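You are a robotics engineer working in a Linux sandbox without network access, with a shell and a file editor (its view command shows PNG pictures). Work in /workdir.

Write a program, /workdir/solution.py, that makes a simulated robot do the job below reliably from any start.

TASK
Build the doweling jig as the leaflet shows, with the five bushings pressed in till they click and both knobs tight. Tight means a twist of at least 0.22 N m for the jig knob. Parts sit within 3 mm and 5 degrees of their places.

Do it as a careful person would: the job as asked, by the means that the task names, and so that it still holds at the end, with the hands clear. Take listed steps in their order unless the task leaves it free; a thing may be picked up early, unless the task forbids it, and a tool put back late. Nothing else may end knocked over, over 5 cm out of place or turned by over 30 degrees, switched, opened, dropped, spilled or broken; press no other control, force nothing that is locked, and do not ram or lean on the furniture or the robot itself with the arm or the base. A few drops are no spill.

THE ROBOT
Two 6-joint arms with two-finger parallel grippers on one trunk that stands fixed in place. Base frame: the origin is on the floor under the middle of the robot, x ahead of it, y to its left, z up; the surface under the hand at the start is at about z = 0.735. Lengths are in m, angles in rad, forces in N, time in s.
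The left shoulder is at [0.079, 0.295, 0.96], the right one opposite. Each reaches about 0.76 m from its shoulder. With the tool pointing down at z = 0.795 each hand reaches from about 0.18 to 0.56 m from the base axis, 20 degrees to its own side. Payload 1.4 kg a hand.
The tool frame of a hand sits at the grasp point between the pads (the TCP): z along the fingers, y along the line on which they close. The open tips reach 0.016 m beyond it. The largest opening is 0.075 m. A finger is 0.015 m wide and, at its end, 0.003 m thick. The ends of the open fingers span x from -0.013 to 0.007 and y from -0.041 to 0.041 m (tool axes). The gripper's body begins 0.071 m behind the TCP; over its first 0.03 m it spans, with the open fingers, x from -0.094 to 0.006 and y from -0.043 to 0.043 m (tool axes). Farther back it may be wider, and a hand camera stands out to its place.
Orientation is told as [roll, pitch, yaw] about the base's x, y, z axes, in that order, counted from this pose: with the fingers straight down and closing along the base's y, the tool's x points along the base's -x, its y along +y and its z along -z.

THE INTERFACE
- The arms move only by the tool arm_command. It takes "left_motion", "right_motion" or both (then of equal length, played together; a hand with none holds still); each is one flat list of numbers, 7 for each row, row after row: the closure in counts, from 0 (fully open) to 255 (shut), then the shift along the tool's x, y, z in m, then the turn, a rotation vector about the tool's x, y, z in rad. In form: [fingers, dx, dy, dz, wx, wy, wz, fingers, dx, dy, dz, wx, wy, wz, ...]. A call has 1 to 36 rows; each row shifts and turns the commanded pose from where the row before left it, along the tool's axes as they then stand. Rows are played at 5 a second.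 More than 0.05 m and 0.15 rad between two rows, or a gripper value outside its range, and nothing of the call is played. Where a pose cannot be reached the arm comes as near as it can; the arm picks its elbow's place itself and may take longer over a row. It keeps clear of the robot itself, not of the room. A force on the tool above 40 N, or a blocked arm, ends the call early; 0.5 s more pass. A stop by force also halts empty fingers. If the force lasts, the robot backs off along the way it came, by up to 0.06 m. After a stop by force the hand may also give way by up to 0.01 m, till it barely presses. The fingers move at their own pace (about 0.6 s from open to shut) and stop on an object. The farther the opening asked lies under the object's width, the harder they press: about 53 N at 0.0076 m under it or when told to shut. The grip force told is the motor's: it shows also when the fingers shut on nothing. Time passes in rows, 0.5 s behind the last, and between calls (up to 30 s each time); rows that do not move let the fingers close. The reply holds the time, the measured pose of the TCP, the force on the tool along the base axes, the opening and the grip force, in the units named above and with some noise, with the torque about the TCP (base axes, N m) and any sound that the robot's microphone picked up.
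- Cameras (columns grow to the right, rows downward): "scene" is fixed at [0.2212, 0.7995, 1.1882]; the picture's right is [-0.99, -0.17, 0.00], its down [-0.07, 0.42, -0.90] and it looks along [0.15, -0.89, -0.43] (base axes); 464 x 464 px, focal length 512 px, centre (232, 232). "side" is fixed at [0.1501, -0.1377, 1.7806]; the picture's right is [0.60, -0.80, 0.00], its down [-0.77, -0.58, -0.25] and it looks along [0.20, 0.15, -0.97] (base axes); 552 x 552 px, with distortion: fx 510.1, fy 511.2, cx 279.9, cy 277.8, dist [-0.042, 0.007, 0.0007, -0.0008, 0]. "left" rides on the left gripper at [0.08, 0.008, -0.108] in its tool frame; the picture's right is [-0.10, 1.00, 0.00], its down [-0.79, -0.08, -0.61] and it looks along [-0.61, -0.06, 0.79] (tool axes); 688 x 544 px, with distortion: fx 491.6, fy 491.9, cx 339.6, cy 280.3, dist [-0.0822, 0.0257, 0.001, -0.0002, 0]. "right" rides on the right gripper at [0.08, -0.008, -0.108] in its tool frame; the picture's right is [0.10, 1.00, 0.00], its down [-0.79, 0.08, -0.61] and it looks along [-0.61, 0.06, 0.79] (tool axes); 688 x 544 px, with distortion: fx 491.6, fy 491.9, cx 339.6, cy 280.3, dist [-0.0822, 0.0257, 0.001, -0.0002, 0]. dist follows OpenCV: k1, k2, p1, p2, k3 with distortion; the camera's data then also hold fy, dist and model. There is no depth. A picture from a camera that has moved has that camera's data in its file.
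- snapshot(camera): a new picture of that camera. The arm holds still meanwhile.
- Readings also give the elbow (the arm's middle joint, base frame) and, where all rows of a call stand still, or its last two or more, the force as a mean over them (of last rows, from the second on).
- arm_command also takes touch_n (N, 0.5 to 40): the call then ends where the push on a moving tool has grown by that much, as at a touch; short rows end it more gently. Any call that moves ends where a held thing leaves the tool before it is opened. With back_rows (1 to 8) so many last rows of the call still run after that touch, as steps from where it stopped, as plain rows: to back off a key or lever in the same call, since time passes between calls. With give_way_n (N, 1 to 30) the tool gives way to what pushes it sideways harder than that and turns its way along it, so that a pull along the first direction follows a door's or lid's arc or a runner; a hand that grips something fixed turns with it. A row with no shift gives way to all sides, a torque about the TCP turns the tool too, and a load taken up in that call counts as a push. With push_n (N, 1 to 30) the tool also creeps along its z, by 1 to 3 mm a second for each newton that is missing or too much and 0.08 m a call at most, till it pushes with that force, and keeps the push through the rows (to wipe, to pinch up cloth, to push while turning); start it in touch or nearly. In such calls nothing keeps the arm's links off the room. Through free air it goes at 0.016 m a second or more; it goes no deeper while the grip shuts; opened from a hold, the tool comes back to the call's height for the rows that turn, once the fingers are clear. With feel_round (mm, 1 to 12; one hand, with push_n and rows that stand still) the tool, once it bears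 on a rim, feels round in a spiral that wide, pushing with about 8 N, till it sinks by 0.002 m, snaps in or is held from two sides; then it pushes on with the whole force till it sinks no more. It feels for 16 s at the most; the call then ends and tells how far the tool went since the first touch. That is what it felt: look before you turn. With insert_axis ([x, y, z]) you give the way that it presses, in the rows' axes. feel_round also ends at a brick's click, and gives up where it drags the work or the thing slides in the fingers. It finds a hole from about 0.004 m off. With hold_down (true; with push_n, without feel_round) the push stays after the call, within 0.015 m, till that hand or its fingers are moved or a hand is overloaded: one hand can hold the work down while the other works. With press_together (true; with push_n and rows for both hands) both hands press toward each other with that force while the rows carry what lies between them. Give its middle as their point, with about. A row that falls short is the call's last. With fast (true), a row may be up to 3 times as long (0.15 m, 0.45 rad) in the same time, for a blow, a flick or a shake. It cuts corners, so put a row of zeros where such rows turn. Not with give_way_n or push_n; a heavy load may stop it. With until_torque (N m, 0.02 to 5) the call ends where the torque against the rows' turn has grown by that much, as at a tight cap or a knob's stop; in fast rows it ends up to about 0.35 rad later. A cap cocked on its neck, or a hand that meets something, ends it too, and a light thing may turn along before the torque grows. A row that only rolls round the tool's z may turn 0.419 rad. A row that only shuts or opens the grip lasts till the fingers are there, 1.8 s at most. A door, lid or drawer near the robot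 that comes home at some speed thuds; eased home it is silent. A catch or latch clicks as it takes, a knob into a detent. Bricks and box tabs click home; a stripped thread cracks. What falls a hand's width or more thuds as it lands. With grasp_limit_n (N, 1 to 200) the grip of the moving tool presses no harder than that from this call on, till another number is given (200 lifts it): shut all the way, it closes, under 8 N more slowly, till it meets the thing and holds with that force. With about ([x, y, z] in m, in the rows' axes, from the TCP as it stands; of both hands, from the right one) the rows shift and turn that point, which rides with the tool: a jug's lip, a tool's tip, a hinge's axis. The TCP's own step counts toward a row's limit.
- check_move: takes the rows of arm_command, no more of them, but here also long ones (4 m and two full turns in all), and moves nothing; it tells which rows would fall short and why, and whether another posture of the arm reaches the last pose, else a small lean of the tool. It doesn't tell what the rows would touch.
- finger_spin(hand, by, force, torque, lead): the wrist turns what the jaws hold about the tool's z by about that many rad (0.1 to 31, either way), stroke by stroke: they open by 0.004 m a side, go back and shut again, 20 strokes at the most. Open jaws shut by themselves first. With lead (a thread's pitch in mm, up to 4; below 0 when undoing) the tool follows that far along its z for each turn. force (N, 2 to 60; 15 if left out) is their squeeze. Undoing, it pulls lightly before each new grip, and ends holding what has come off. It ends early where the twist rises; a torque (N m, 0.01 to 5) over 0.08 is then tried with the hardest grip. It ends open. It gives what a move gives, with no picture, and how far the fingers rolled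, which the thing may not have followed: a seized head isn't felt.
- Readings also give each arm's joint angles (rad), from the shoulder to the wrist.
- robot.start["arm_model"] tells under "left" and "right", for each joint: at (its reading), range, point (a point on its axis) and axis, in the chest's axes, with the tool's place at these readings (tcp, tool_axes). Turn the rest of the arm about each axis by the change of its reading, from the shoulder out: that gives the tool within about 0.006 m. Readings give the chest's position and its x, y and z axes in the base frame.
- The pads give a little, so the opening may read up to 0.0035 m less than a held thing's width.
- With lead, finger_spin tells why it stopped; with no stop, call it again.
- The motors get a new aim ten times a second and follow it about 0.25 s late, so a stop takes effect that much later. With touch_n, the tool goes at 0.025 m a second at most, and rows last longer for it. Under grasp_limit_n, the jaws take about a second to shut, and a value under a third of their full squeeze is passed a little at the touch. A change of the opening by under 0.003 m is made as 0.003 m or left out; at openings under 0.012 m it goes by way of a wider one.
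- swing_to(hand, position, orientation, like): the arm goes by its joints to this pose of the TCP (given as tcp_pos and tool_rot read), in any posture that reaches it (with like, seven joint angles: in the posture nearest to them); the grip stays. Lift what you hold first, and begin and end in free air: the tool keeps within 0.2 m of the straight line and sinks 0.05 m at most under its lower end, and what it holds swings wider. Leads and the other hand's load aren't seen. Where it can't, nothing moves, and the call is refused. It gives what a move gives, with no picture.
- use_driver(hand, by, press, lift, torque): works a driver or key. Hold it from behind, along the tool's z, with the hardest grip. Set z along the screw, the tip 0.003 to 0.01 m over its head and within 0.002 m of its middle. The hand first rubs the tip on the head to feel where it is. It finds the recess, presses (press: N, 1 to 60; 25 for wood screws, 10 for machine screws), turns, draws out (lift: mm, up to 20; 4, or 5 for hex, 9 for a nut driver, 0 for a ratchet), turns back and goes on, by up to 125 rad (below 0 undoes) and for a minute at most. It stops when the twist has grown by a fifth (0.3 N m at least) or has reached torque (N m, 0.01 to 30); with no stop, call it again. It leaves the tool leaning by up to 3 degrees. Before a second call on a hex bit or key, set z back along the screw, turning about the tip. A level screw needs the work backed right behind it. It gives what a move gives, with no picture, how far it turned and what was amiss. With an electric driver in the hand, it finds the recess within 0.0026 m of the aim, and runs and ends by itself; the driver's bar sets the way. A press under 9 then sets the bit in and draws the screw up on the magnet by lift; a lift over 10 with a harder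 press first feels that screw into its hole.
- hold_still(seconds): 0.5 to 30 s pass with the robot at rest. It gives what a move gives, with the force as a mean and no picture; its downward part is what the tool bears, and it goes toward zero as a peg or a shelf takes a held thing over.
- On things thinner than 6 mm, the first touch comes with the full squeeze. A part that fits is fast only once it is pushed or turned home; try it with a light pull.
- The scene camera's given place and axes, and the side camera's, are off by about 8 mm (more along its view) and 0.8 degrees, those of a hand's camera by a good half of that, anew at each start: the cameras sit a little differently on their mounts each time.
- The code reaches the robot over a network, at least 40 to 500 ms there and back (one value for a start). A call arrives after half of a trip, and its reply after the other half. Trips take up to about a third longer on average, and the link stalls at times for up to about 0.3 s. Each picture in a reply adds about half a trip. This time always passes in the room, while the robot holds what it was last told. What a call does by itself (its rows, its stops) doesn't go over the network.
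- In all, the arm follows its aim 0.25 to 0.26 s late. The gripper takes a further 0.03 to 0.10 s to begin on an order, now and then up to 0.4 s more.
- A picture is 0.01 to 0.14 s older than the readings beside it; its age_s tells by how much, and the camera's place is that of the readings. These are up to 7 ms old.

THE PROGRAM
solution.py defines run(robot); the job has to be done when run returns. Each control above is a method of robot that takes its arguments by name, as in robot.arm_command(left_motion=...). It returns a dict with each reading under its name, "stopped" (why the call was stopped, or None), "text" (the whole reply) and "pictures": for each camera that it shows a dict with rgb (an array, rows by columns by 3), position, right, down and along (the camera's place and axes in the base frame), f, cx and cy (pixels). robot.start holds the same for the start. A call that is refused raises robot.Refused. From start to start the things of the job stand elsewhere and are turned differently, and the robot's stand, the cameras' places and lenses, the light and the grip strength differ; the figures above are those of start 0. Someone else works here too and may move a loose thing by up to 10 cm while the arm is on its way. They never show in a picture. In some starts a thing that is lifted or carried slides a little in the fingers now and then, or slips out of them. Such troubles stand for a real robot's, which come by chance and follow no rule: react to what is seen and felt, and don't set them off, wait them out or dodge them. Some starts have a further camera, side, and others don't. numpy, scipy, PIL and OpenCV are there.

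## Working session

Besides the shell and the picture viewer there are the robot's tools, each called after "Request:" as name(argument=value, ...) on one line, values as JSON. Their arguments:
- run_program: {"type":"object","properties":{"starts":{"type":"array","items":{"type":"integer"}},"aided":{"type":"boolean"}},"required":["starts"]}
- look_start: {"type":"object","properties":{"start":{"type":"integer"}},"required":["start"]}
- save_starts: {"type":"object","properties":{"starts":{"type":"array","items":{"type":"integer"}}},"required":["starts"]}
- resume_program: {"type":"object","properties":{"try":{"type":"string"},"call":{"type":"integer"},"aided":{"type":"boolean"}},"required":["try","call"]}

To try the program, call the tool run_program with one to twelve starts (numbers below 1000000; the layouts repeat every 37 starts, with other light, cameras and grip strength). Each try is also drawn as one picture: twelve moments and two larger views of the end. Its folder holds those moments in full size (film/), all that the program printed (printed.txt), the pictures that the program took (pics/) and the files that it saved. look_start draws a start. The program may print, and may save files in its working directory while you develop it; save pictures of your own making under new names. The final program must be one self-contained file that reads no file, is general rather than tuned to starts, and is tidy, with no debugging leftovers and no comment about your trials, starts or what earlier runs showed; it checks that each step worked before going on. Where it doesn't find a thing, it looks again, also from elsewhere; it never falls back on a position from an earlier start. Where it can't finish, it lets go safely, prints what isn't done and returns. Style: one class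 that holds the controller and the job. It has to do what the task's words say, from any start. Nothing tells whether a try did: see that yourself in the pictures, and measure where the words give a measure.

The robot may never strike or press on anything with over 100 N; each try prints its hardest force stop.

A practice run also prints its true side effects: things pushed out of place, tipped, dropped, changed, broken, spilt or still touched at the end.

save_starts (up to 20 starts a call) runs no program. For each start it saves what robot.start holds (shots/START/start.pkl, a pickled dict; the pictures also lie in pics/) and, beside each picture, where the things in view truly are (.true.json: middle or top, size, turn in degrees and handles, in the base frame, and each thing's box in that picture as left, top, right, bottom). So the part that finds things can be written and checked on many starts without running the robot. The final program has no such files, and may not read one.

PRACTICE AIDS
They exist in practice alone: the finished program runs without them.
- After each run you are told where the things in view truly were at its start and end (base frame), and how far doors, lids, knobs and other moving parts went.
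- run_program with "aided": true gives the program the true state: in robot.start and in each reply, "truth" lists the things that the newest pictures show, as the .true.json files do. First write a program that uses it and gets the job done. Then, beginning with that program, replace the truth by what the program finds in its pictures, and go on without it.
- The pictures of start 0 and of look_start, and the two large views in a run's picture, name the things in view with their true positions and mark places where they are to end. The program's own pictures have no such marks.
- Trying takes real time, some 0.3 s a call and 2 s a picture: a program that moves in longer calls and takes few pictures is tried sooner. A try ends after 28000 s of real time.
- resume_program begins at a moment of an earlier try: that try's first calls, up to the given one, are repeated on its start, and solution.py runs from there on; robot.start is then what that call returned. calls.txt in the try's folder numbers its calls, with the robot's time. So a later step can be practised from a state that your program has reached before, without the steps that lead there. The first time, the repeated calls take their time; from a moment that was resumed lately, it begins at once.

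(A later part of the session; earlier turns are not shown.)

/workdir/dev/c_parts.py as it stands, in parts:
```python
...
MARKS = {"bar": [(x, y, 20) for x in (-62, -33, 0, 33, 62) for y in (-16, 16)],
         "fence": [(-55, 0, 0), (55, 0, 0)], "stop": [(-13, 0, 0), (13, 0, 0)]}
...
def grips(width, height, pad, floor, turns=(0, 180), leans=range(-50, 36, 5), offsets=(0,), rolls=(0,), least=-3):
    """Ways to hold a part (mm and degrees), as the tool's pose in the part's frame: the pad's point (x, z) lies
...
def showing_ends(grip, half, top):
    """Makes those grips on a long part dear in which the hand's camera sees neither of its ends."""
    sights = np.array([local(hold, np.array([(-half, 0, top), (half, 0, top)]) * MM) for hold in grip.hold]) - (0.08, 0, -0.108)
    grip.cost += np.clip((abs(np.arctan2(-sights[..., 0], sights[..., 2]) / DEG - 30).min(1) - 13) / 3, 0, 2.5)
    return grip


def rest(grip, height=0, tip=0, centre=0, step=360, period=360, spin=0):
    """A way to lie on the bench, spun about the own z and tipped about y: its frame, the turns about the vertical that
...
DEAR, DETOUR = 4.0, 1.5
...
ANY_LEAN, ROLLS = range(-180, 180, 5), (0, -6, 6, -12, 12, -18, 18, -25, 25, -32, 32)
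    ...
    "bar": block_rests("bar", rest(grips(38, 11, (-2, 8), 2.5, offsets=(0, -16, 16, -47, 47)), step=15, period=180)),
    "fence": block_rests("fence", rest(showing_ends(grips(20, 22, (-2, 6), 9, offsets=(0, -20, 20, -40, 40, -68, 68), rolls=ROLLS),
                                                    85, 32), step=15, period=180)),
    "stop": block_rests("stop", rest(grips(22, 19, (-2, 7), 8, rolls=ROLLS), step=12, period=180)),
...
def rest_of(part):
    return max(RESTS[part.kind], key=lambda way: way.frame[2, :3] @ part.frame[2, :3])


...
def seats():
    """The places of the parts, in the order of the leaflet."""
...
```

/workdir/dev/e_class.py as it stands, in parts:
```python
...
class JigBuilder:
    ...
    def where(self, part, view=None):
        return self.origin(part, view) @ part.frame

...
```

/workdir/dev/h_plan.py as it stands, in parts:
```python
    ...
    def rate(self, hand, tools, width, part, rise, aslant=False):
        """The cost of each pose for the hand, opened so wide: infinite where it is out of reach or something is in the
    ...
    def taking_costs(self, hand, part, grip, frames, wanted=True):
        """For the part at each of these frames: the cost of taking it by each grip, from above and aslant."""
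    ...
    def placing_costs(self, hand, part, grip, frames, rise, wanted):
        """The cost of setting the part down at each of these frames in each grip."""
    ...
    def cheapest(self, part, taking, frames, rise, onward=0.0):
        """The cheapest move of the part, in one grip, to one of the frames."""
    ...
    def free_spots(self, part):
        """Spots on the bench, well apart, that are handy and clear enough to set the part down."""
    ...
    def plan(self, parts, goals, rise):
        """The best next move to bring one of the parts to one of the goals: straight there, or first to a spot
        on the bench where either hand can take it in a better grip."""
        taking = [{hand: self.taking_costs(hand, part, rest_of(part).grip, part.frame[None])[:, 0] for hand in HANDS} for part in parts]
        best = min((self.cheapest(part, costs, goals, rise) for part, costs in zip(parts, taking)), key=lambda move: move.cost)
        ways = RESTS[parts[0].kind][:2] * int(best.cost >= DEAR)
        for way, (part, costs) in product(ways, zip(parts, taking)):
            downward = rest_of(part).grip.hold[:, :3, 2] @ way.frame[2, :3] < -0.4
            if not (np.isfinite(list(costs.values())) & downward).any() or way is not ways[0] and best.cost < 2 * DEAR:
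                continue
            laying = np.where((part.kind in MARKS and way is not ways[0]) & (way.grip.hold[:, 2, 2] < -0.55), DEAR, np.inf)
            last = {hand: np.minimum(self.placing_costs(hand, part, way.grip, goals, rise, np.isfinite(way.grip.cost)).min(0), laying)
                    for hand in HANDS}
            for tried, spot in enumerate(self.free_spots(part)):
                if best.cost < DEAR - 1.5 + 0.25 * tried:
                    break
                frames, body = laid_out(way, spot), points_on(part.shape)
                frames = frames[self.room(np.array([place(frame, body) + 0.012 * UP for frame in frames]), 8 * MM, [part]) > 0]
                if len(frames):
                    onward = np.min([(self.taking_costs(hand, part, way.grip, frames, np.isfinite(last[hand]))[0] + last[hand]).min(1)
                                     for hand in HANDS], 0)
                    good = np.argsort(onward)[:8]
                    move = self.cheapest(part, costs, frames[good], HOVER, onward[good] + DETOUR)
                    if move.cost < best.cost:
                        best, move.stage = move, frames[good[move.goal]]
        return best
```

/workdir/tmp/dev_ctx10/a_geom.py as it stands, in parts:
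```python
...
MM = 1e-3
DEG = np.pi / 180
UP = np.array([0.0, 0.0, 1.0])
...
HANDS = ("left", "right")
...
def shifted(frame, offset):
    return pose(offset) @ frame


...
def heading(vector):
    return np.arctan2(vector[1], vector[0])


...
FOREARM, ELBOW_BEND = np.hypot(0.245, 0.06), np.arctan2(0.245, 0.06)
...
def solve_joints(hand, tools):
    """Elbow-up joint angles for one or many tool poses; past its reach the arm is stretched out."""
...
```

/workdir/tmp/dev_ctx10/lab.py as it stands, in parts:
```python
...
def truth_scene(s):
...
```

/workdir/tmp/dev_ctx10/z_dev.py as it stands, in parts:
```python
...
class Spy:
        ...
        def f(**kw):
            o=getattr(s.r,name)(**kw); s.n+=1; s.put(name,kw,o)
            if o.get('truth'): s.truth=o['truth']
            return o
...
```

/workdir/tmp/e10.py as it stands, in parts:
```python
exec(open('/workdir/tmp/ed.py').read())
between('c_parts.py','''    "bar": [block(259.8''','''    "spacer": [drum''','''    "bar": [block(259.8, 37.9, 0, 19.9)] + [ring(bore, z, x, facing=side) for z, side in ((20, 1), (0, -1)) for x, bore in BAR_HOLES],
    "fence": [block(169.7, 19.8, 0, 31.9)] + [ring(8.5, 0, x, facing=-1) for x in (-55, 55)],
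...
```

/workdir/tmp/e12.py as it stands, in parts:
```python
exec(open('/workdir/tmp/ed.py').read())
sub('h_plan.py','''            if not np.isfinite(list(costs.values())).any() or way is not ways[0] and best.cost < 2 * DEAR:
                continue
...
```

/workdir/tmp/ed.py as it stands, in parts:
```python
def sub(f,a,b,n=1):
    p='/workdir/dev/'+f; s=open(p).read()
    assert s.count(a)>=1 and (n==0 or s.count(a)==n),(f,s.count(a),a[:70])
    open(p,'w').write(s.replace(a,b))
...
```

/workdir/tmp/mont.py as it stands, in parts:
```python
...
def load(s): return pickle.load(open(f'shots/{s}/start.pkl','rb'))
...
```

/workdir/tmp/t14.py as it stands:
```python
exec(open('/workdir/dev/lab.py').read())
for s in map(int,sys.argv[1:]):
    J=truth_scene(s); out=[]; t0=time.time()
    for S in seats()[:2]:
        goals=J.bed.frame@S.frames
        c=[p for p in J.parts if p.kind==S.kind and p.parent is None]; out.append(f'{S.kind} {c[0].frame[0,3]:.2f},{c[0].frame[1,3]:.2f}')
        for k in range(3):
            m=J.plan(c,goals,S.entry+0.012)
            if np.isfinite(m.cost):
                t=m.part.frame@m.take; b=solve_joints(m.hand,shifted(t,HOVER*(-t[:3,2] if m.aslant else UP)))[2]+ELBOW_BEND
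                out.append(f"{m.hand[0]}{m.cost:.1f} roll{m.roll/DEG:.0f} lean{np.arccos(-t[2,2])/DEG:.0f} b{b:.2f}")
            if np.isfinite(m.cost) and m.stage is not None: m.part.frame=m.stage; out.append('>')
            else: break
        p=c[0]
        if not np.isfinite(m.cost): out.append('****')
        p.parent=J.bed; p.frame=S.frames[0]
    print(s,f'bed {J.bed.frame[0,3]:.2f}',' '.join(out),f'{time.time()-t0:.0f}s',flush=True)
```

```bash
cd /workdir; export OMP_NUM_THREADS=1; cat > tmp/p6.py <<'E'
exec(open('/workdir/dev/lab.py').read())
s=int(sys.argv[1]); J=truth_scene(s); SS=seats()
p=[p for p in J.parts if p.kind=='stop'][0]; p.parent=J.bed; p.frame=SS[0].frames[0]
p=[p for p in J.parts if p.kind=='fence'][0]; g=rest_of(p).grip; S=SS[1]; goals=J.bed.frame@S.frames
print(J.bed.frame, goals[0][:3,3])
for q in J.parts: print(q.kind,J.where(q)[:3,3],round(heading(J.where(q)[:3,0])/DEG))
print(J.bench_area.reshape(-1,2))
for h in HANDS:
    P=J.placing_costs(h,p,g,goals,S.entry+.012,np.ones(len(g.cost),bool)).min(0)
    for i in np.argsort(P+g.cost)[:8]:
        print(h,f'seat {P[i]:.1f} grip {g.cost[i]:.1f} x{g.hold[i][0,3]/MM:.0f}',g.hold[i][:3,2])
print(J.free_spots(p))
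for k in range(3):
    m=J.plan([p],goals,S.entry+.012); print(m.cost,m.hand,m.stage,m.hold)
    if m.stage is None: break
    p.frame=m.stage
    taking={hand: J.taking_costs(hand, p, g, p.frame[None])[:, 0] for hand in HANDS}
    d=J.cheapest(p,taking,goals,S.entry+.012); print('direct',d.cost,d.hand)
E
python3 tmp/p6.py 3
```

```text
[[-0.12  0.99  0.    0.58]
 [-0.99 -0.12  0.   -0.09]
 [ 0.    0.    1.    0.73]
 [ 0.    0.    0.    1.  ]] [ 0.61 -0.09  0.77]
bed [ 0.58 -0.09  0.73] -97
fence [ 0.68 -0.1   0.73] -96
stop [ 0.58 -0.02  0.77] -7
bar [ 0.42 -0.11  0.73] 69
spacer [0.52 0.2  0.73] 164
washer [ 0.44 -0.29  0.73] -137
spacer [0.49 0.28 0.73] 32
washer [ 0.36 -0.3   0.73] 50
small bushing [0.48 0.14 0.74] 35
medium bushing [0.5  0.09 0.74] 86
large bushing [0.72 0.1  0.75] 68
medium bushing [ 0.71 -0.22  0.74] 151
small bushing [0.58 0.2  0.74] -85
knob [ 0.55 -0.29  0.73] 177
knob [ 0.49 -0.39  0.73] 39
[[ 0.73  0.1 ]
 [ 0.49  0.28]
 [ 0.37 -0.31]
 [ 0.49 -0.39]
 [ 0.69 -0.32]
 [ 0.71 -0.22]]
left seat inf grip 0.0 x-6 [ 0.77  0.   -0.64]
left seat inf grip 0.8 x-6 [ 0.77  0.   -0.64]
left seat inf grip 0.8 x-6 [ 0.77  0.   -0.64]
left seat inf grip 1.5 x-6 [ 0.77  0.   -0.64]
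left seat inf grip 1.5 x-6 [ 0.77  0.   -0.64]
left seat inf grip 2.2 x-6 [ 0.77  0.   -0.64]
left seat inf grip 2.2 x-6 [ 0.77  0.   -0.64]
left seat inf grip 3.1 x-6 [ 0.77  0.   -0.64]
right seat 5.8 grip 0.0 x-6 [ 0.77  0.   -0.64]
right seat 5.8 grip 0.0 x6 [-0.77  0.   -0.64]
right seat 5.9 grip 0.8 x-6 [ 0.77  0.   -0.64]
right seat 5.9 grip 0.8 x-6 [ 0.77  0.   -0.64]
right seat 5.9 grip 0.8 x6 [-0.77  0.   -0.64]
right seat 5.9 grip 0.8 x6 [-0.77  0.   -0.64]
right seat 6.5 grip 0.8 x26 [-0.77  0.   -0.64]
right seat 6.5 grip 0.8 x26 [-0.77  0.   -0.64]
[array([ 0.46, -0.23,  0.  ]), array([ 0.47, -0.17,  0.  ]), array([ 0.44, -0.35,  0.  ]), array([ 0.49, -0.11,  0.  ]), array([0.46, 0.07, 0.  ]), array([ 0.5 , -0.32,  0.  ]), array([ 0.5 , -0.26,  0.  ]), array([ 0.4 , -0.27,  0.  ]), array([0.47, 0.19, 0.  ]), array([0.53, 0.13, 0.  ]), array([ 0.5 , -0.05,  0.  ]), array([0.5 , 0.04, 0.  ]), array([0.5 , 0.24, 0.  ])]
12.122805068377042 right [[ 0.   -0.87 -0.5   0.4 ]
 [ 0.    0.5  -0.87 -0.26]
 [ 1.    0.    0.    0.82]
 [ 0.    0.    0.    1.  ]] [[ 0.91 -0.   -0.42  0.04]
 [-0.   -1.    0.   -0.  ]
 [-0.42  0.   -0.91  0.03]
 [ 0.    0.    0.    1.  ]]Traceback (most recent call last):
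  File "/workdir/tmp/p6.py", line 18, in <module>
    d=J.cheapest(p,taking,goals,S.entry+.012); print('direct',d.cost,d.hand)
  File "sol", line 1459, in cheapest
  File "sol", line 1446, in placing_costs
ValueError: operands could not be broadcast together with shapes (2772,) (52,) 
```

```bash
cd /workdir; ls runs | tr '\n' ' '; for r in runs/*_start3 runs/*_start40; do echo; echo $r; cat $r/printed.txt | tail -3; grep -n "plan \|feed\|MISHAP" $r/notes.txt | head -12 | cut -c1-220; done; sed -n 1,169p dev/a_geom.py
```

```text
003_start6 004_start6 005_start43 005_start6 006_start3 007_start0 007_start1 007_start13 007_start17 007_start20 007_start27 007_start29 007_start3 007_start30 007_start35 007_start36 007_start8 008_start1 008_start6 009_start6 010_start14 011_start14 012_start14 013_start14 014_start14 015_start14 016_start14 017_start0 017_start1 017_start14 017_start20 018_start14 018_start2 018_start5 018_start9 019_start10 019_start11 019_start12 019_start15 019_start16 019_start18 019_start19 019_start21 019_start22 019_start23 019_start4 019_start7 020_start11 020_start22 021_start11 021_start16 021_start18 021_start19 021_start23 021_start4 022_start24 022_start25 022_start26 022_start28 022_start31 022_start32 022_start33 022_start34 022_start38 022_start40 022_start48 022_start64 
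runs/006_start3
0.18 0 right hand would fall short: row 8 (row 8: the arm would meet the robot's body; short by 0.029 m and 0.0 rad; no clear posture reaches the last pose from here; it does with the tool turned by [-0.192,
0.18 1.5 right hand would fall short: row 11, 12, 13 (row 11: the arm would meet the robot's body; short by 0.009 m and 0.052 rad; no clear posture reaches the last pose from here)
0.18 -1.5 right hand would fall short: row 11, 12, 13 (row 11: the arm would meet the robot's body; short by 0.008 m and 0.035 rad; no clear posture reaches the last pose from here)

runs/007_start3
21.5

runs/022_start40
Trying again: something is in the way of the right hand.
Stopped: no hand could bring the fence from where it lay.
Not done: fence, spacer, spacer, bar, small bushing, medium bushing, large bushing, medium bushing, small bushing, washer, washer, knob, knob.
21:[22 68s] plan stop right cost 6.3 stage False lean 38>30 roll 25 aslant 0 16s
25:[29 88s] MISHAP something is in the way of the right hand
26:[31 91s] plan stop right cost 7.7 stage [ 0.46 -0.21] lean 29>15 roll 25 aslant 0 15s
30:[37 114s] MISHAP something is in the way of the right hand
31:[39 117s] plan stop right cost 7.8 stage False lean 39>35 roll 18 aslant 1 13s
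39:[65 169s]   feed 4 calls from [-0.41 -0.39 15.17] [-0.    0.3   0.13] to [0.68 1.61 0.47] [0.0, -0.2, 0.6] TRUE [0.575, -0.019, 0.782] y-97.0 t1
44:[69 175s] plan fence right cost 11.3 stage False lean 54>50 roll 25 aslant 0 1s
48:[74 187s] MISHAP something is in the way of the right hand
49:[76 190s] plan fence right cost 13.4 stage False lean 54>50 roll 25 aslant 0 1s
53:[84 202s] MISHAP something is in the way of the right hand
54:[86 205s] plan fence right cost 13.7 stage [ 0.43 -0.33] lean 35>25 roll 25 aslant 1 1s
58:[97 222s] MISHAP something is in the way of the right hand
from contextlib import suppress
from copy import deepcopy
from itertools import product
from types import SimpleNamespace as Record

import cv2
import numpy as np
from scipy.spatial.transform import Rotation

MM = 1e-3
DEG = np.pi / 180
UP = np.array([0.0, 0.0, 1.0])
TABLE = 0.735
HANDS = ("left", "right")
SIDE = {"left": 1.0, "right": -1.0}

# ---------------------------------------------------------------- poses (4 x 4)


def rot_x(a):
    c, s = np.cos(a), np.sin(a)
    return np.array([[1, 0, 0], [0, c, -s], [0, s, c]])


def rot_y(a):
    c, s = np.cos(a), np.sin(a)
    return np.array([[c, 0, s], [0, 1, 0], [-s, 0, c]])


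def rot_z(a):
    c, s = np.cos(a), np.sin(a)
    return np.array([[c, -s, 0], [s, c, 0], [0, 0, 1]])


def rot(vector):
    return cv2.Rodrigues(np.asarray(vector, float))[0]


def rot_vector(matrix):
    return Rotation.from_matrix(matrix).as_rotvec()


def pose(position=(0, 0, 0), axes=np.eye(3)):
    out = np.eye(4)
    out[:3, :3], out[:3, 3] = axes, position
    return out


def inverse(frame):
    return pose(-frame[:3, :3].T @ frame[:3, 3], frame[:3, :3].T)


def place(frame, points):
    return np.asarray(points) @ frame[:3, :3].T + frame[:3, 3]


def local(frame, points):
    return (np.asarray(points) - frame[:3, 3]) @ frame[:3, :3]


def shifted(frame, offset):
    return pose(offset) @ frame


def twisted(frame, twist):
    """The frame shifted by twist[:3] and turned about its own origin by twist[3:]."""
    return pose(frame[:3, 3] + twist[:3], rot(twist[3:]) @ frame[:3, :3])


def turned(frame, centre, angle):
    """The frame turned about the vertical through a point."""
    return pose(centre, rot_z(angle)) @ shifted(frame, -np.asarray(centre))


def twist_between(a, b):
    return np.r_[b[:3, 3] - a[:3, 3], rot_vector(b[:3, :3] @ a[:3, :3].T)]


def heading(vector):
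    return np.arctan2(vector[1], vector[0])


def wrap(angle, period=2 * np.pi):
    return (angle + period / 2) % period - period / 2


def norm(vector):
    return float(np.linalg.norm(vector))


# ---------------------------------------------------------------- the arms

DOWN = np.diag([-1.0, 1.0, -1.0])
LINKS = np.array([[20, 0, 0], [0, 0, 264], [245, 0, 60], [0, 0, -74], [0, 0, 0], [-44, 0, -166.3]]) * MM
JOINT_LOW = np.array([-2.5, -1.535, -1.535, -3.106, -1.535, -2.059])
JOINT_HIGH = np.array([2.5, 2.059, 1.483, -0.035, 1.535, 2.059])
STIFFNESS = np.array([80, 80, 80, 10, 10, 10])
FOREARM, ELBOW_BEND = np.hypot(0.245, 0.06), np.arctan2(0.245, 0.06)


def shoulder(hand):
    return np.array([0.06, 0.3 * SIDE[hand], 0.96])


def chain(hand, joints, trunk=np.eye(4)):
    """The tool's pose, and a point on and the direction of each joint's axis."""
    at, axes, points, directions = place(trunk, shoulder(hand)), trunk[:3, :3], [], []
    for turn, axis, angle, link in zip((rot_z, rot_y, rot_y, rot_y, rot_x, rot_z), (2, 1, 1, 1, 0, 2), joints, LINKS):
        axes = axes @ turn(angle)
        points.append(at)
        directions.append(axes[:, axis])
        at = at + axes @ link
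    return pose(at, axes @ DOWN), np.array(points), np.array(directions)


def solve_joints(hand, tools):
    """Elbow-up joint angles for one or many tool poses; past its reach the arm is stretched out."""
    axes = tools[..., :3, :3] @ DOWN
    x, y, z = np.moveaxis(tools[..., :3, 3] - axes @ LINKS[5] - shoulder(hand), -1, 0)
    swing = np.arctan2(y, x)
    cos, sin = np.cos(swing)[..., None], np.sin(swing)[..., None]
    ahead, aside = cos * axes[..., 0, :] + sin * axes[..., 1, :], cos * axes[..., 1, :] - sin * axes[..., 0, :]
    pitch = np.arctan2(ahead[..., 2], axes[..., 2, 2])
    out, up, upper = np.hypot(x, y) - LINKS[0, 0] - LINKS[3, 2] * np.sin(pitch), z - LINKS[3, 2] * np.cos(pitch), LINKS[1, 2]
    bend = np.arccos(np.clip((out**2 + up**2 - upper**2 - FOREARM**2) / (2 * upper * FOREARM), -1, 1))
    lift = np.arctan2(out, up) - np.arctan2(FOREARM * np.sin(bend), upper + FOREARM * np.cos(bend))
    elbow = bend - ELBOW_BEND
    return np.stack([swing, lift, elbow, pitch - lift - elbow, np.arcsin(np.clip(-aside[..., 2], -1, 1)),
                     np.arctan2(aside[..., 0], aside[..., 1])], -1)


def joint_margin(joints):
    """How far (rad) each posture is from a joint's end or a stretched elbow."""
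    return np.minimum(np.minimum(joints - JOINT_LOW, JOINT_HIGH - joints).min(-1), 0.4 * (joints[..., 2] + ELBOW_BEND).clip(0)**2)


def within_range(hand, tool):
    return chain(hand, np.clip(solve_joints(hand, tool), JOINT_LOW + 0.05, JOINT_HIGH - 0.05))[0]


# An arm's calibration: 6 joint zero errors, the camera's shift and turn on its mount, 5 gains for the sag
# of the joints under the arm's weight, the play that the 6 joints have taken up, and the trunk's shift and lean.
MOUNT, PLAY, TRUNK = slice(6, 12), slice(17, 23), slice(23, 29)
JOINT_PLAY = np.array([0.15, 0.08, 0.1, 0.2, 0.2, 0.25]) * DEG
CALIBRATION_MEAN = np.r_[np.zeros(12), np.array([0.04, 0.2, 0.25, 0.25, 0.3]) * DEG, np.zeros(12)]
CALIBRATION_SPREAD = np.r_[np.full(6, 2.2 * DEG), np.full(3, 5.5 * MM), np.full(3, 0.45 * DEG),
                           np.array([0.03, 0.1, 0.1, 0.2, 0.2]) * DEG, JOINT_PLAY,
                           np.full(3, 0.8 * MM), np.full(3, 0.15 * DEG)]
SHARED_SPREAD = np.r_[np.zeros(TRUNK.start + 2), 3 * MM, 1.2 * DEG, 1.2 * DEG, 0]
CHEST = pose((0, 0, 0.96))


def error_basis(hand, joints):
    """The matrix that turns a calibration into the joints' errors in this posture."""
    tool, points, directions = chain(hand, joints)
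    weights = ((points[1] + points[2]) / 2, 11.8), ((points[2] + points[3]) / 2, 9.8), (points[3], 4.4), \
        (points[4], 3.9), (place(tool, (-0.044, 0, -0.11)), 6.9)
    load = [sum(w * ((at[0] - points[j, 0]) * directions[j, 1] - (at[1] - points[j, 1]) * directions[j, 0])
                for at, w in weights[j - 1:]) for j in (1, 3, 4)]
    basis = np.eye(6, TRUNK.stop) + np.eye(6, TRUNK.stop, PLAY.start)
    basis[[1, 3, 4, 3, 4], 12 + np.arange(5)] = load[0], np.tanh(load[1] / 0.1), np.tanh(load[2] / 0.1), *load[1:]
    return basis


def screws(at, axes):
    """Shifts along and turns about these axes through a point, as motions (v, w) of the base frame."""
    return np.block([[axes, np.cross(at, axes.T).T], [np.zeros((3, 3)), axes]])

grep: runs/006_start3/notes.txt: No such file or directory
grep: runs/007_start3/notes.txt: No such file or directory
```

```bash
cd /workdir; export OMP_NUM_THREADS=1; cat > tmp/p7.py <<'E'
exec(open('/workdir/dev/lab.py').read())
for s in map(int,sys.argv[1:]):
  J=truth_scene(s); SS=seats()
  p=[p for p in J.parts if p.kind=='stop'][0]; p.parent=J.bed; p.frame=SS[0].frames[0]
  p=[p for p in J.parts if p.kind=='fence'][0]; S=SS[1]; goals=J.bed.frame@S.frames
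  print(s,goals[0][:3,3])
  for h in HANDS:
    for off in (-68,-40,-20,0,20,40,68):
        row=[]
        for lean in (-65,-60,-55,-50,-40,-30,-20,0,20,35):
            g=grips(20,22,(-2,6),9,turns=(0,180),leans=(lean,),offsets=(off,))
            T=goals[0]@g.hold; b=solve_joints(h,shifted(T,0.026*UP))[:,2]+ELBOW_BEND; c=J.rate(h,T,0.026,p,0.026)
            i=np.argmin(c) if np.isfinite(c).any() else np.argmax(b)
            row.append(f'{b[i]:.2f}/{c[i]:4.1f}')
        if any(not r.startswith('0.00') for r in row): print(h[0],f'{off:4d}',' '.join(row))
E
python3 tmp/p7.py 3; python3 - <<'E'
import pickle,numpy as np
T=pickle.load(open('/workdir/tmp/T.pkl','rb'))
for s in range(37):
    b=[t for t in T[s] if t['name']=='jig bed'][0]
    y=np.radians(b['yaw']); c=np.array(b['centre'][:2]); f=c+0.0285*np.array([-np.sin(y),np.cos(y)])
    print(s,b['centre'][:2],b['yaw'],f.round(3),end=' | ')
E
```

```text
3 [ 0.61 -0.09  0.77]
r  -68 0.59/ inf 0.44/ inf 0.22/ inf 0.00/ inf 0.00/ inf 0.00/ inf 0.00/ inf 0.00/ inf 0.00/ inf 0.00/ inf
r  -40 0.66/ inf 0.54/ inf 0.40/ 7.0 0.13/ inf 0.00/ inf 0.00/ inf 0.00/ inf 0.00/ inf 0.00/ inf 0.00/ inf
r  -20 0.69/ inf 0.59/ inf 0.47/ 5.7 0.30/ inf 0.00/ inf 0.00/ inf 0.00/ inf 0.00/ inf 0.00/ inf 0.26/ inf
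r    0 0.71/ inf 0.62/ inf 0.52/ 5.3 0.39/ 5.8 0.00/ inf 0.00/ inf 0.00/ inf 0.00/ inf 0.00/ inf 0.36/ inf
r   20 0.71/ inf 0.64/ inf 0.55/ inf 0.45/ inf 0.00/ inf 0.00/ inf 0.00/ inf 0.00/ inf 0.00/ inf 0.42/ inf
r   40 0.71/ inf 0.64/ inf 0.57/ inf 0.49/ inf 0.21/ inf 0.00/ inf 0.00/ inf 0.00/ inf 0.00/ inf 0.46/ inf
r   68 0.67/ inf 0.63/ inf 0.58/ inf 0.51/ inf 0.33/ inf 0.00/ inf 0.00/ inf 0.00/ inf 0.26/ inf 0.49/ inf
0 [0.433, -0.066] -85.0 [ 0.461 -0.064] | 1 [0.449, -0.211] -86.0 [ 0.477 -0.209] | 2 [0.482, -0.04] -97.0 [ 0.51  -0.043] | 3 [0.582, -0.09] -97.0 [ 0.61  -0.093] | 4 [0.481, -0.24] -97.0 [ 0.509 -0.243] | 5 [0.482, -0.09] -97.0 [ 0.51  -0.093] | 6 [0.382, -0.14] -96.0 [ 0.41  -0.143] | 7 [0.482, -0.19] -97.0 [ 0.51  -0.193] | 8 [0.482, -0.14] -97.0 [ 0.51  -0.143] | 9 [0.382, -0.04] -97.0 [ 0.41  -0.043] | 10 [0.432, -0.19] -97.0 [ 0.46  -0.193] | 11 [0.432, -0.19] -97.0 [ 0.46  -0.193] | 12 [0.432, -0.04] -97.0 [ 0.46  -0.043] | 13 [0.482, -0.14] -97.0 [ 0.51  -0.143] | 14 [0.432, -0.14] -97.0 [ 0.46  -0.143] | 15 [0.432, -0.19] -97.0 [ 0.46  -0.193] | 16 [0.382, -0.19] -97.0 [ 0.41  -0.193] | 17 [0.475, -0.201] 94.0 [ 0.447 -0.203] | 18 [0.532, -0.19] -97.0 [ 0.56  -0.193] | 19 [0.482, -0.14] -97.0 [ 0.51  -0.143] | 20 [0.482, -0.04] -97.0 [ 0.51  -0.043] | 21 [0.482, -0.19] -97.0 [ 0.51  -0.193] | 22 [0.432, -0.19] -97.0 [ 0.46  -0.193] | 23 [0.432, -0.09] -97.0 [ 0.46  -0.093] | 24 [0.382, -0.04] -97.0 [ 0.41  -0.043] | 25 [0.432, -0.04] -97.0 [ 0.46  -0.043] | 26 [0.482, -0.04] -96.0 [ 0.51  -0.043] | 27 [0.531, -0.24] -97.0 [ 0.559 -0.243] | 28 [0.481, -0.24] -97.0 [ 0.509 -0.243] | 29 [0.382, -0.14] -97.0 [ 0.41  -0.143] | 30 [0.481, -0.24] -97.0 [ 0.509 -0.243] | 31 [0.432, -0.19] -96.0 [ 0.46  -0.193] | 32 [0.382, -0.04] -97.0 [ 0.41  -0.043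] | 33 [0.432, -0.19] -97.0 [ 0.46  -0.193] | 34 [0.532, -0.14] -96.0 [ 0.56  -0.143] | 35 [0.432, -0.14] -97.0 [ 0.46  -0.143] | 36 [0.452, -0.194] 76.0 [ 0.424 -0.187] | 
```

```bash
cd /workdir; export OMP_NUM_THREADS=1; cat > tmp/e13.py <<'E'
exec(open('/workdir/tmp/ed.py').read())
sub('h_plan.py','''            if not (np.isfinite(list(costs.values())) & downward).any() or way is not ways[0] and best.cost < 2 * DEAR:
                continue
''','''            handy = best.cost < 2 * DEAR or part.kind in MARKS and any(rest_of(part) is other for other in ways)
            if not (np.isfinite(list(costs.values())) & downward).any() or way is not ways[0] and handy:
                continue
''')
sub('c_parts.py','''rest(showing_ends(grips(20, 22, (-2, 6), 9, offsets=(0, -20, 20, -40, 40, -68, 68), rolls=ROLLS),
                                                    85, 32), step=15, period=180)),''','''rest(showing_ends(grips(20, 22, (-2, 6), 9, (0, 180), range(-55, 36, 5),
                                                          (0, -20, 20, -40, 40, -68, 68), ROLLS), 85, 32), step=15, period=180)),''')
E
python3 tmp/e13.py; python3 tmp/p6.py 3 | tail -22; python3 tmp/t14.py 3 18 27 34
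```

```text
 [ 0.71 -0.22]]
left seat inf grip 0.0 x-6 [ 0.82  0.   -0.57]
left seat inf grip 0.8 x-6 [ 0.82  0.   -0.57]
left seat inf grip 0.8 x-6 [ 0.82  0.   -0.57]
left seat inf grip 1.5 x-6 [ 0.82  0.   -0.57]
left seat inf grip 1.5 x-6 [ 0.82  0.   -0.57]
left seat inf grip 2.2 x-6 [ 0.82  0.   -0.57]
left seat inf grip 2.2 x-6 [ 0.82  0.   -0.57]
left seat inf grip 3.1 x-6 [ 0.82  0.   -0.57]
right seat 5.3 grip 0.0 x-6 [ 0.82  0.   -0.57]
right seat 5.3 grip 0.0 x6 [-0.82  0.   -0.57]
right seat 4.8 grip 0.8 x-6 [ 0.82  0.   -0.57]
right seat 4.8 grip 0.8 x-6 [ 0.82  0.   -0.57]
right seat 4.8 grip 0.8 x6 [-0.82  0.   -0.57]
right seat 4.8 grip 0.8 x6 [-0.82  0.   -0.57]
right seat 5.8 grip 0.0 x-6 [ 0.77  0.   -0.64]
right seat 5.8 grip 0.0 x6 [-0.77  0.   -0.64]
[array([ 0.46, -0.23,  0.  ]), array([ 0.47, -0.17,  0.  ]), array([ 0.44, -0.35,  0.  ]), array([ 0.49, -0.11,  0.  ]), array([0.46, 0.07, 0.  ]), array([ 0.5 , -0.32,  0.  ]), array([ 0.5 , -0.26,  0.  ]), array([ 0.4 , -0.27,  0.  ]), array([0.47, 0.19, 0.  ]), array([0.53, 0.13, 0.  ]), array([ 0.5 , -0.05,  0.  ]), array([0.5 , 0.04, 0.  ]), array([0.5 , 0.24, 0.  ])]
12.963666262938869 right None [[ 0.64 -0.   -0.77  0.03]
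 [-0.   -1.    0.   -0.  ]
 [-0.77  0.   -0.64  0.03]
 [ 0.    0.    0.    1.  ]]
3 bed 0.58 stop 0.69,-0.32 r6.9 roll25 lean42 b0.72 fence 0.68,-0.10 r13.0 roll25 lean54 b0.65 16s
18 bed 0.53 stop 0.45,-0.46 r0.3 roll0 lean20 b1.41 fence 0.64,-0.15 r4.2 roll18 lean30 b0.64 17s
27 bed 0.53 stop 0.67,-0.35 r3.3 roll0 lean35 b0.85 fence 0.65,-0.22 r3.6 roll18 lean30 b0.77 2s
34 bed 0.53 stop 0.46,-0.35 r0.3 roll0 lean20 b1.47 fence 0.66,-0.12 r5.4 roll25 lean35 b0.68 12s
```

```bash
cd /workdir; for s in 48 64 33 28 24; do echo "=== $s"; grep -n "MISHAP" runs/022_start$s/notes.txt | cut -c1-150; done
```

```text
=== 48
21:[22 66s] MISHAP the stop is not where it was
171:[265 486s] MISHAP the fingers did not get the medium bushing squarely
320:[436 799s] MISHAP the medium bushing would not go to its place
370:[522 988s] MISHAP something is in the way of the right hand
=== 64
227:[320 523s] MISHAP the medium bushing has turned
232:[334 565s] MISHAP something is in the way of the left hand
237:[340 596s] MISHAP the medium bushing has turned
=== 33
284:[417 820s] MISHAP the small bushing is not where it was
291:[425 849s] MISHAP the small bushing is not where it was
299:[438 895s] MISHAP no hand could bring the small bushing from where it lay
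=== 28
231:[345 562s] MISHAP no hand could bring the medium bushing from where it lay
240:[361 597s] MISHAP no hand could bring the medium bushing from where it lay
248:[375 632s] MISHAP no hand could bring the medium bushing from where it lay
=== 24
192:[275 432s] MISHAP the medium bushing did not click
```

```bash
cd /workdir; sed -n '160,175p;268,385p' runs/022_start48/notes.txt | grep -v "sight \(spacer\|stop\|bar\|bed\)" | cut -c1-260
```

```text
[248 454s]   sight small bushing 0.83 in tool [0.15 0.7  0.65] [0.02 0.02 0.01]
[252 461s]   press 8 [0.8, 0.0, 7.3] [-1.09  1.78 -0.8 ] lean 0
[253 463s]   press 16 [1.3, 0.2, 14.5] [-1.58  2.36 -2.19] lean 0
[254 464s]   ! arm_command None ['heard: snap']
[254 464s]   press 22 [2.0, 1.6, 20.6] [-1.6   2.74 -4.1 ] lean 0
[255 466s] == checkpoint medium bushing
[255 466s] plan medium bushing left cost 2.0 stage False lean 39>40 roll 0 aslant 0 2s
[259 476s]   sight medium bushing 0.46 in tool [-0.1   0.09  0.29] [ 0.69  0.06 -0.87]
[259 476s]   refind medium bushing 0.5 TRUE [0.299, 0.009, 0.744] y-116.0 t79
[265 486s]   picked medium bushing width 27.6/20 0.1
[265 486s] MISHAP the fingers did not get the medium bushing squarely
[270 492s]   look_at [0.3  0.01 0.73] 0.2 ['left']
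[270 492s]    sightings [0.3 0. ] [('medium', 0.75), ('medium', 0.38), ('medium', 0.33)]
[270 492s]   sight medium bushing 0.63 in tool [-0.07  0.06 -0.03] [ 0.01 -0.02 -0.05]
[270 492s]   found medium bushing 0.75 [297.08   7.7  744.83]
[376 684s]   sight medium bushing 0.95 in tool [ 0.63  0.15 -0.17] [0.03 0.3  0.03]
[385 705s]   feed 7 calls from [ 0.59 -0.48 19.76] [-0.2  -0.09 -0.12] to [-2.79  0.2  19.57] [-0.3, 0.4, 5.9] TRUE [0.416, -0.221, 0.845] y-67.0 t2
[385 705s]    track medium bushing bias [0. 0.] 19.4 19.3 S(-0.3,0.2)19.1 S(-0.4,-1.0)19.6 S(-1.2,0.6)19.8 S(-3.9,1.5)19.5 S(-3.2,0.2)19.6
[389 709s]   sight medium bushing 0.90 in tool [ 0.93  0.12 -0.65] [0.05 0.19 0.05]
[392 713s]   sight medium bushing 0.95 in tool [ 0.81  0.12 -0.45] [0.05 0.25 0.05]
[403 738s]   feed 7 calls from [ 0.8   0.29 20.69] [ 0.13 -0.54 -0.28] to [ 2.39 -2.24 19.46] [-0.4, 1.7, 7.6] TRUE [0.422, -0.222, 0.845] y-67.0 t1
[403 738s]    track medium bushing bias [0. 0.] 20.9 20.7 S(0.8,1.3)20.2 S(0.6,-1.0)19.5 S(2.4,-0.8)19.4 S(1.8,0.5)19.4 S(2.5,-2.3)19.5
[407 742s]   sight medium bushing 0.89 in tool [ 0.7   0.12 -0.29] [0.08 0.22 0.08]
[409 744s]   sight medium bushing 0.95 in tool [ 0.51  0.13 -0.03] [0.07 0.18 0.07]
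[418 767s]   feed 7 calls from [ 0.53 -0.54 20.1 ] [-0.07 -0.03 -0.02] to [ 0.08  1.12 20.31] [-2.3, 0.8, 4.4] TRUE [0.419, -0.219, 0.846] y-67.0 t1
[418 767s]    track medium bushing bias [0. 0.] 20.0 19.8 S(0.5,0.7)19.4 S(-0.2,0.4)20.6 S(-0.5,1.2)20.1 S(-0.3,2.4)20.4 S(-0.3,1.2)20.3
[421 769s]   sight medium bushing 0.95 in tool [ 0.81  0.12 -0.47] [0.04 0.22 0.04]
[424 773s]   sight medium bushing 0.95 in tool [ 0.76  0.11 -0.4 ] [0.06 0.17 0.06]
[434 796s]   feed 7 calls from [ 0.89  0.07 20.55] [ 0.13 -0.11  0.05] to [-0.78 -1.33 19.57] [-0.9, 0.7, 4.7] TRUE [0.418, -0.223, 0.845] y-67.0 t1
[434 796s]    track medium bushing bias [0. 0.] 20.6 20.4 S(1.0,1.2)19.9 S(1.0,-1.1)19.8 S(0.1,0.2)19.6 S(-0.3,0.9)19.9 S(-1.0,-1.4)19.6
[436 799s] MISHAP the medium bushing would not go to its place
[440 807s]   sight medium bushing 0.84 in tool [ 1.25  0.06 -0.83] [0.   0.13 0.  ]
[444 813s]   feed 3 calls from [ 0.84 -0.8   9.78] [ 0.03 -0.07 -0.33] to [ 0.8  -1.35  0.98] [-0.3, 1.5, 0.0] TRUE [0.369, 0.136, 0.744] y-27.0 t79
[444 813s]    track medium bushing bias [0. 0.] 5.9 1.0 1.0
[447 817s] plan medium bushing left cost 3.3 stage [0.36 0.07] lean 1>80 roll 0 aslant 0 10s
[451 836s]   sight medium bushing 0.69 in tool [-0.21 -0.16  0.3 ] [ 0.01  0.07 -0.06]
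[451 836s]   refind medium bushing 0.92 TRUE [0.369, 0.137, 0.744] y14.0 t79
[457 846s]   picked medium bushing width 18.5/20 52.0
[459 847s]   sight medium bushing 0.78 in tool [0.19 0.02 0.02] [-0.06  0.19 -0.34]
[463 853s]   feed 3 calls from [-0.55  0.94  8.44] [0.11 0.08 0.28] to [-0.14  0.17 -0.13] [-0.4, 0.1, 2.4] TRUE [0.37, 0.072, 0.744] y25.0 t79
[463 853s]    track medium bushing bias [0. 0.] 5.0 1.3 -0.1
[466 858s] plan medium bushing right cost 1.8 stage False lean 34>45 roll 0 aslant 0 1s
[470 869s]   sight medium bushing 0.74 in tool [ 0.18 -0.44 -0.75] [ 1.73 -0.11  2.6 ]
[470 869s]   refind medium bushing 0.81 TRUE [0.37, 0.073, 0.744] y28.0 t79
[479 882s]   picked medium bushing width 18.5/20 51.9
[483 890s]   sight medium bushing 0.91 in tool [-0.    0.09 -0.28] [0.09 0.35 0.09]
[486 894s]   sight medium bushing 0.95 in tool [ 0.    0.11 -0.35] [0.02 0.21 0.02]
[495 916s]   feed 8 calls from [-0.11  0.3  18.93] [ 0.04 -0.03 -0.15] to [ 0.03 -1.67  8.32] [0.3, 1.3, 6.7] TRUE [0.42, -0.222, 0.834] y-83.0 t0
[495 916s]    track medium bushing bias [0. 0.] 17.0 12.8 10.7 S(0.8,-1.7)9.3 S(0.1,0.1)9.2 S(0.5,0.6)9.6 S(1.4,-2.0)9.0 S(-0.1,-1.9)8.3
[498 919s]   sight medium bushing 0.95 in tool [-0.79 -0.28  0.86] [-0.01 -0.01 -0.  ]
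[501 925s]   sight medium bushing 0.69 in tool [-0.1  -0.39  0.33] [-0.02  0.03 -0.01]
[507 935s]   press 8 [2.3, 0.1, 9.0] [-0.78  0.49 -1.13] lean 0
[508 936s]   press 16 [2.1, 0.0, 16.3] [-0.97  0.   -2.23] lean 0
[509 938s]   ! arm_command None ['heard: snap']
[509 938s]   press 22 [0.9, -0.9, 19.1] [-1.07  0.4  -3.64] lean 0
[510 939s] == checkpoint small bushing
[510 939s] plan small bushing right cost 8.5 stage False lean 34>50 roll 0 aslant 0 31s
[513 974s]   sight small bushing 0.76 in tool [-0.39  0.19  0.73] [ 0.52  0.34 -0.84]
[513 974s]   refind small bushing 0.78 TRUE [0.529, 0.0, 0.743] y122.0 t79
[522 988s]   picked small bushing width 24.8/17 0.1
[522 988s] MISHAP something is in the way of the right hand
[524 991s] plan small bushing right cost 7.2 stage [0.35 0.01] lean 17>65 roll 0 aslant 1 20s
[527 1013s]   sight small bushing 0.88 in tool [-0.56  0.21  0.96] [ 0.3   0.13 -0.89]
[527 1013s]   refind small bushing 0.96 TRUE [0.528, 0.001, 0.743] y170.0 t79
[536 1026s]   picked small bushing width 15.4/17 52.5
[538 1034s]   sight small bushing 0.91 in tool [-0.18  0.04 -0.2 ] [ 0.04 -0.09 -0.08]
[541 1039s]   feed 2 calls from [-1.81 -0.67  6.01] [-0.23  0.26  0.05] to [ 0.17  0.73 -0.5 ] [0.1, 0.2, 0.4] TRUE [0.355, 0.012, 0.743] y18.0 t79
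[541 1039s]    track small bushing bias [0. 0.] 2.0 -0.5
[544 1043s] plan small bushing right cost 1.7 stage False lean 34>45 roll 0 aslant 0 1s
[547 1052s]   sight small bushing 0.79 in tool [ 0.07 -0.09 -0.57] [ 0.82 -0.15  1.26]
[547 1052s]   refind small bushing 0.81 TRUE [0.353, 0.013, 0.743] y-4.0 t79
[552 1060s]   picked small bushing width 15.4/17 52.4
[555 1067s]   sight small bushing 0.94 in tool [ 0.08  0.11 -0.38] [0.07 0.21 0.07]
```

```bash
cd /workdir; sed -n '220,250p' runs/022_start64/notes.txt | grep -v "sight \(spacer\|stop\|bar\|bed\)" | cut -c1-260; echo;  sed -n '278,312p' runs/022_start33/notes.txt | cut -c1-260; echo; sed -n '224,256p' runs/022_start28/notes.txt | cut -c1-260
```

```text
[315 488s]   ! arm_command None ['heard: snap']
[315 488s]   press 27 [-2.3, -0.8, 23.6] [-2.36  0.33 -8.47] lean 0
[316 489s] == checkpoint medium bushing
[316 489s] plan medium bushing left cost 11.0 stage [ 0.38 -0.03] lean 50>30 roll 0 aslant 0 35s
[320 523s]   sight medium bushing 0.68 in tool [ 1.09  0.73 -3.32] [-1.96  0.48 -1.64]
[320 523s]   refind medium bushing 0.68 TRUE [0.667, -0.033, 0.744] y-56.0 t79
[320 523s]   picked medium bushing width 42.0/20 0.1
[320 523s] MISHAP the medium bushing has turned
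[322 526s] plan medium bushing left cost 14.2 stage [ 0.38 -0.03] lean 51>30 roll 0 aslant 0 30s
[325 553s]   sight medium bushing 0.62 in tool [ 0.61  1.15 -1.65] [-4.39  2.09 -3.76]
[325 553s]   refind medium bushing 0.78 TRUE [0.667, -0.033, 0.744] y-56.0 t79
[334 565s]   picked medium bushing width 28.0/20 0.0
[334 565s] MISHAP something is in the way of the left hand
[336 567s] plan medium bushing right cost 7.8 stage [ 0.38 -0.05] lean 30>80 roll 0 aslant 0 28s
[340 596s]   sight medium bushing 0.67 in tool [-0.37  0.15  0.29] [-0.01 -0.51  1.14]
[340 596s]   refind medium bushing 0.79 TRUE [0.667, -0.033, 0.744] y-56.0 t79
[340 596s]   picked medium bushing width 42.3/20 0.1
[340 596s] MISHAP the medium bushing has turned
[342 600s] plan medium bushing right cost 9.7 stage [ 0.38 -0.03] lean 32>65 roll 0 aslant 1 26s
[346 626s]   sight medium bushing 0.73 in tool [-0.27 -0.05  0.14] [-0.05  0.18 -0.26]
[346 626s]   refind medium bushing 0.88 TRUE [0.667, -0.033, 0.744] y-56.0 t79
[351 634s]   picked medium bushing width 18.3/20 52.0
[353 637s]   sight medium bushing 0.74 in tool [-0.3   1.19  0.57] [0.05 0.86 0.1 ]
[353 637s]   sight medium bushing 0.76 in tool [-0.76  1.24  1.49] [0.18 1.76 0.35]
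[356 642s]   feed 2 calls from [-0.02  0.26  7.79] [0.11 0.37 0.12] to [-0.69 -0.38  0.92] [-0.1, -1.1, 1.5] TRUE [0.384, -0.033, 0.744] y7.0 t78
[356 642s]    track medium bushing bias [0. 0.] 4.0 0.8
[359 645s] plan medium bushing right cost 1.6 stage False lean 34>45 roll 0 aslant 0 1s
[362 650s]   sight medium bushing 0.64 in tool [ 0.17  0.07 -0.65] [-0.27 -0.12 -0.38]
[362 650s]   refind medium bushing 0.92 TRUE [0.384, -0.028, 0.744] y69.0 t79
[368 659s]   picked medium bushing width 18.3/20 52.0
[371 665s]   sight medium bushing 0.91 in tool [-0.77 -0.1   0.33] [0.06 0.23 0.06]

[411 794s]   press 22 [-0.8, 0.5, 17.3] [-2.45 -0.46 -3.33] lean 0
[412 795s]   ! arm_command None ['heard: snap']
[412 795s]   press 27 [0.4, -0.2, 22.6] [-3.79 -0.36 -5.96] lean 0
[413 797s] == checkpoint small bushing
[413 797s] plan_push 14.69225212502559 left [0.01 0.05 0.  ] TRUE [0.517, 0.026, 0.743] y84.0 t79
[417 820s]   refind small bushing 0.24 TRUE [0.517, 0.026, 0.743] y84.0 t79
[417 820s] MISHAP the small bushing is not where it was
[422 828s]   look_at [0.51 0.02 0.73] 0.2 ['left']
[422 828s]    sightings [0.51 0.02] [('small ', 0.78), ('small ', 0.18), ('small ', 0.17)]
[422 828s]   sight small bushing 0.83 in tool [0.01 0.   0.51] [-0.46  0.02  0.73]
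[422 828s]   found small bushing 0.78 [510.08  16.31 743.29]
[422 828s] plan_push 5.147564679824427 left [0.01 0.05 0.  ] TRUE [0.517, 0.026, 0.743] y84.0 t79
[425 849s]   refind small bushing 0.26 TRUE [0.517, 0.026, 0.743] y84.0 t79
[425 849s] MISHAP the small bushing is not where it was
[431 862s]   look_at [0.51 0.02 0.73] 0.2 ['right']
[431 862s]    sightings [0.5  0.01] [('small ', 0.77), ('small ', 0.39), ('small ', 0.33)]
[431 862s]   sight small bushing 0.83 in tool [0.11 0.1  0.72] [-0.5  -0.1   0.96]
[431 862s]   found small bushing 0.77 [507.34  16.52 743.31]
[431 862s] plan_push 15.738973215487489 right [0.01 0.05 0.  ] TRUE [0.517, 0.026, 0.743] y84.0 t79
[434 885s]   sight small bushing 0.85 in tool [ 0.   -0.06 -0.21] [-0.29  0.   -0.54]
[434 885s]   refind small bushing 0.8 TRUE [0.517, 0.026, 0.743] y84.0 t79
[438 895s] MISHAP no hand could bring the small bushing from where it lay
[444 906s]   look_at [0.51 0.06 0.73] 0.2 ['left']
[444 906s]    sightings [0.52 0.06] [('small ', 0.8), ('small ', 0.21), ('small ', 0.18)]
[444 906s]   sight small bushing 0.92 in tool [0.12 0.15 0.61] [-0.33  0.01  0.42]
[444 906s]   found small bushing 0.8 [521.06  58.26 743.3 ]
[444 906s] plan small bushing left cost 4.8 stage [0.35 0.06] lean 15>72 roll 0 aslant 0 13s
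[447 924s]   sight small bushing 0.54 in tool [ 0.07 -0.06 -0.48] [-0.09 -0.   -0.55]
[447 924s]   refind small bushing 0.43 TRUE [0.529, 0.068, 0.743] y104.0 t79
[455 937s]   picked small bushing width 27.5/29 53.9
[457 941s]   sight small bushing 0.89 in tool [-0.88  0.96 -0.67] [-0.02 -0.14  0.21]
[460 946s]   feed 2 calls from [ 1.14 -1.21  7.6 ] [-0.08 -0.24 -0.19] to [-1.    0.12  0.68] [2.3, -0.8, -0.8] TRUE [0.356, 0.063, 0.743] y22.0 t79
[460 946s]    track small bushing bias [0. 0.] 4.0 0.7
[463 950s] plan small bushing right cost 1.5 stage False lean 34>45 roll 0 aslant 0 1s
[467 962s]   sight small bushing 0.83 in tool [ 0.11  0.11 -0.56] [ 0.1  -0.14  0.21]

[336 542s]   press 22 [-0.8, -0.3, 20.4] [-1.11 -0.98 -4.24] lean 0
[337 544s]   ! arm_command None ['heard: snap']
[337 544s]   press 27 [-1.1, 0.7, 25.0] [-3.19 -1.85 -7.38] lean 0
[338 545s] == checkpoint medium bushing
[338 545s] plan_push 7.317342640910857 right [-0.02  0.04  0.  ] TRUE [0.706, 0.006, 0.744] y173.0 t79
[341 553s]   sight medium bushing 0.76 in tool [-0.11 -0.03  0.56] [-0.07 -0.62  0.42]
[341 553s]   refind medium bushing 1.04 TRUE [0.706, 0.006, 0.744] y173.0 t79
[345 562s] MISHAP no hand could bring the medium bushing from where it lay
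[351 573s]   look_at [0.68 0.04 0.73] 0.2 ['left']
[354 577s]   look_at [0.78 0.14 0.73] 0.2 ['left']
[354 577s]    sightings [0.69 0.03] [('medium', 0.8), ('medium', 0.2), ('medium', 0.18)]
[354 577s]   sight medium bushing 0.72 in tool [-0.24 -0.12  0.47] [-0.74 -0.02 -0.72]
[354 577s]   found medium bushing 0.8 [699.08  23.99 744.8 ]
[354 577s] plan_push 6.986698522738484 left [-0.01  0.05  0.  ] TRUE [0.705, 0.021, 0.744] y83.0 t79
[357 588s]   sight medium bushing 0.75 in tool [-1.04  0.39  1.5 ] [0.18 0.67 0.46]
[357 588s]   refind medium bushing 0.46 TRUE [0.705, 0.021, 0.744] y83.0 t79
[361 597s] MISHAP no hand could bring the medium bushing from where it lay
[367 609s]   look_at [0.69 0.05 0.73] 0.2 ['right']
[367 609s]    sightings [0.7  0.03] [('medium', 0.61), ('medium', 0.3), ('medium', 0.25)]
[367 609s]   sight medium bushing 0.75 in tool [ 0.13 -0.11 -0.08] [0.29 0.01 0.24]
[367 609s]   found medium bushing 0.61 [702.67  38.7  744.82]
[367 609s] plan_push 9.212367231925448 left [-0.04 -0.03  0.  ] TRUE [0.707, 0.04, 0.744] y43.0 t79
[371 623s]   sight medium bushing 0.69 in tool [-0.79  0.48  1.62] [-0.09  0.71  0.64]
[371 623s]   refind medium bushing 0.73 TRUE [0.707, 0.04, 0.744] y43.0 t79
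[375 632s] MISHAP no hand could bring the medium bushing from where it lay
[381 644s]   look_at [0.67 0.01 0.73] 0.2 ['right']
[385 652s]   look_at [0.77 0.11 0.73] 0.2 ['left']
[385 652s]    sightings [0.68 0.03] [('medium', 1.01), ('medium', 0.39), ('medium', 0.26)]
[385 652s]   sight medium bushing 0.77 in tool [ 0.06  0.11 -0.12] [ 0.41 -0.05  0.39]
[385 652s]   found medium bushing 1.01 [681.67  15.95 744.8 ]
[385 652s] plan medium bushing left cost 10.8 stage [ 0.36 -0.02] lean 50>127 roll 0 aslant 0 32s
[388 681s]   sight medium bushing 0.73 in tool [-0.01 -0.21 -0.25] [ 0.31 -0.2   0.18]
[388 681s]   refind medium bushing 0.82 TRUE [0.689, 0.017, 0.744] y-161.0 t79
```

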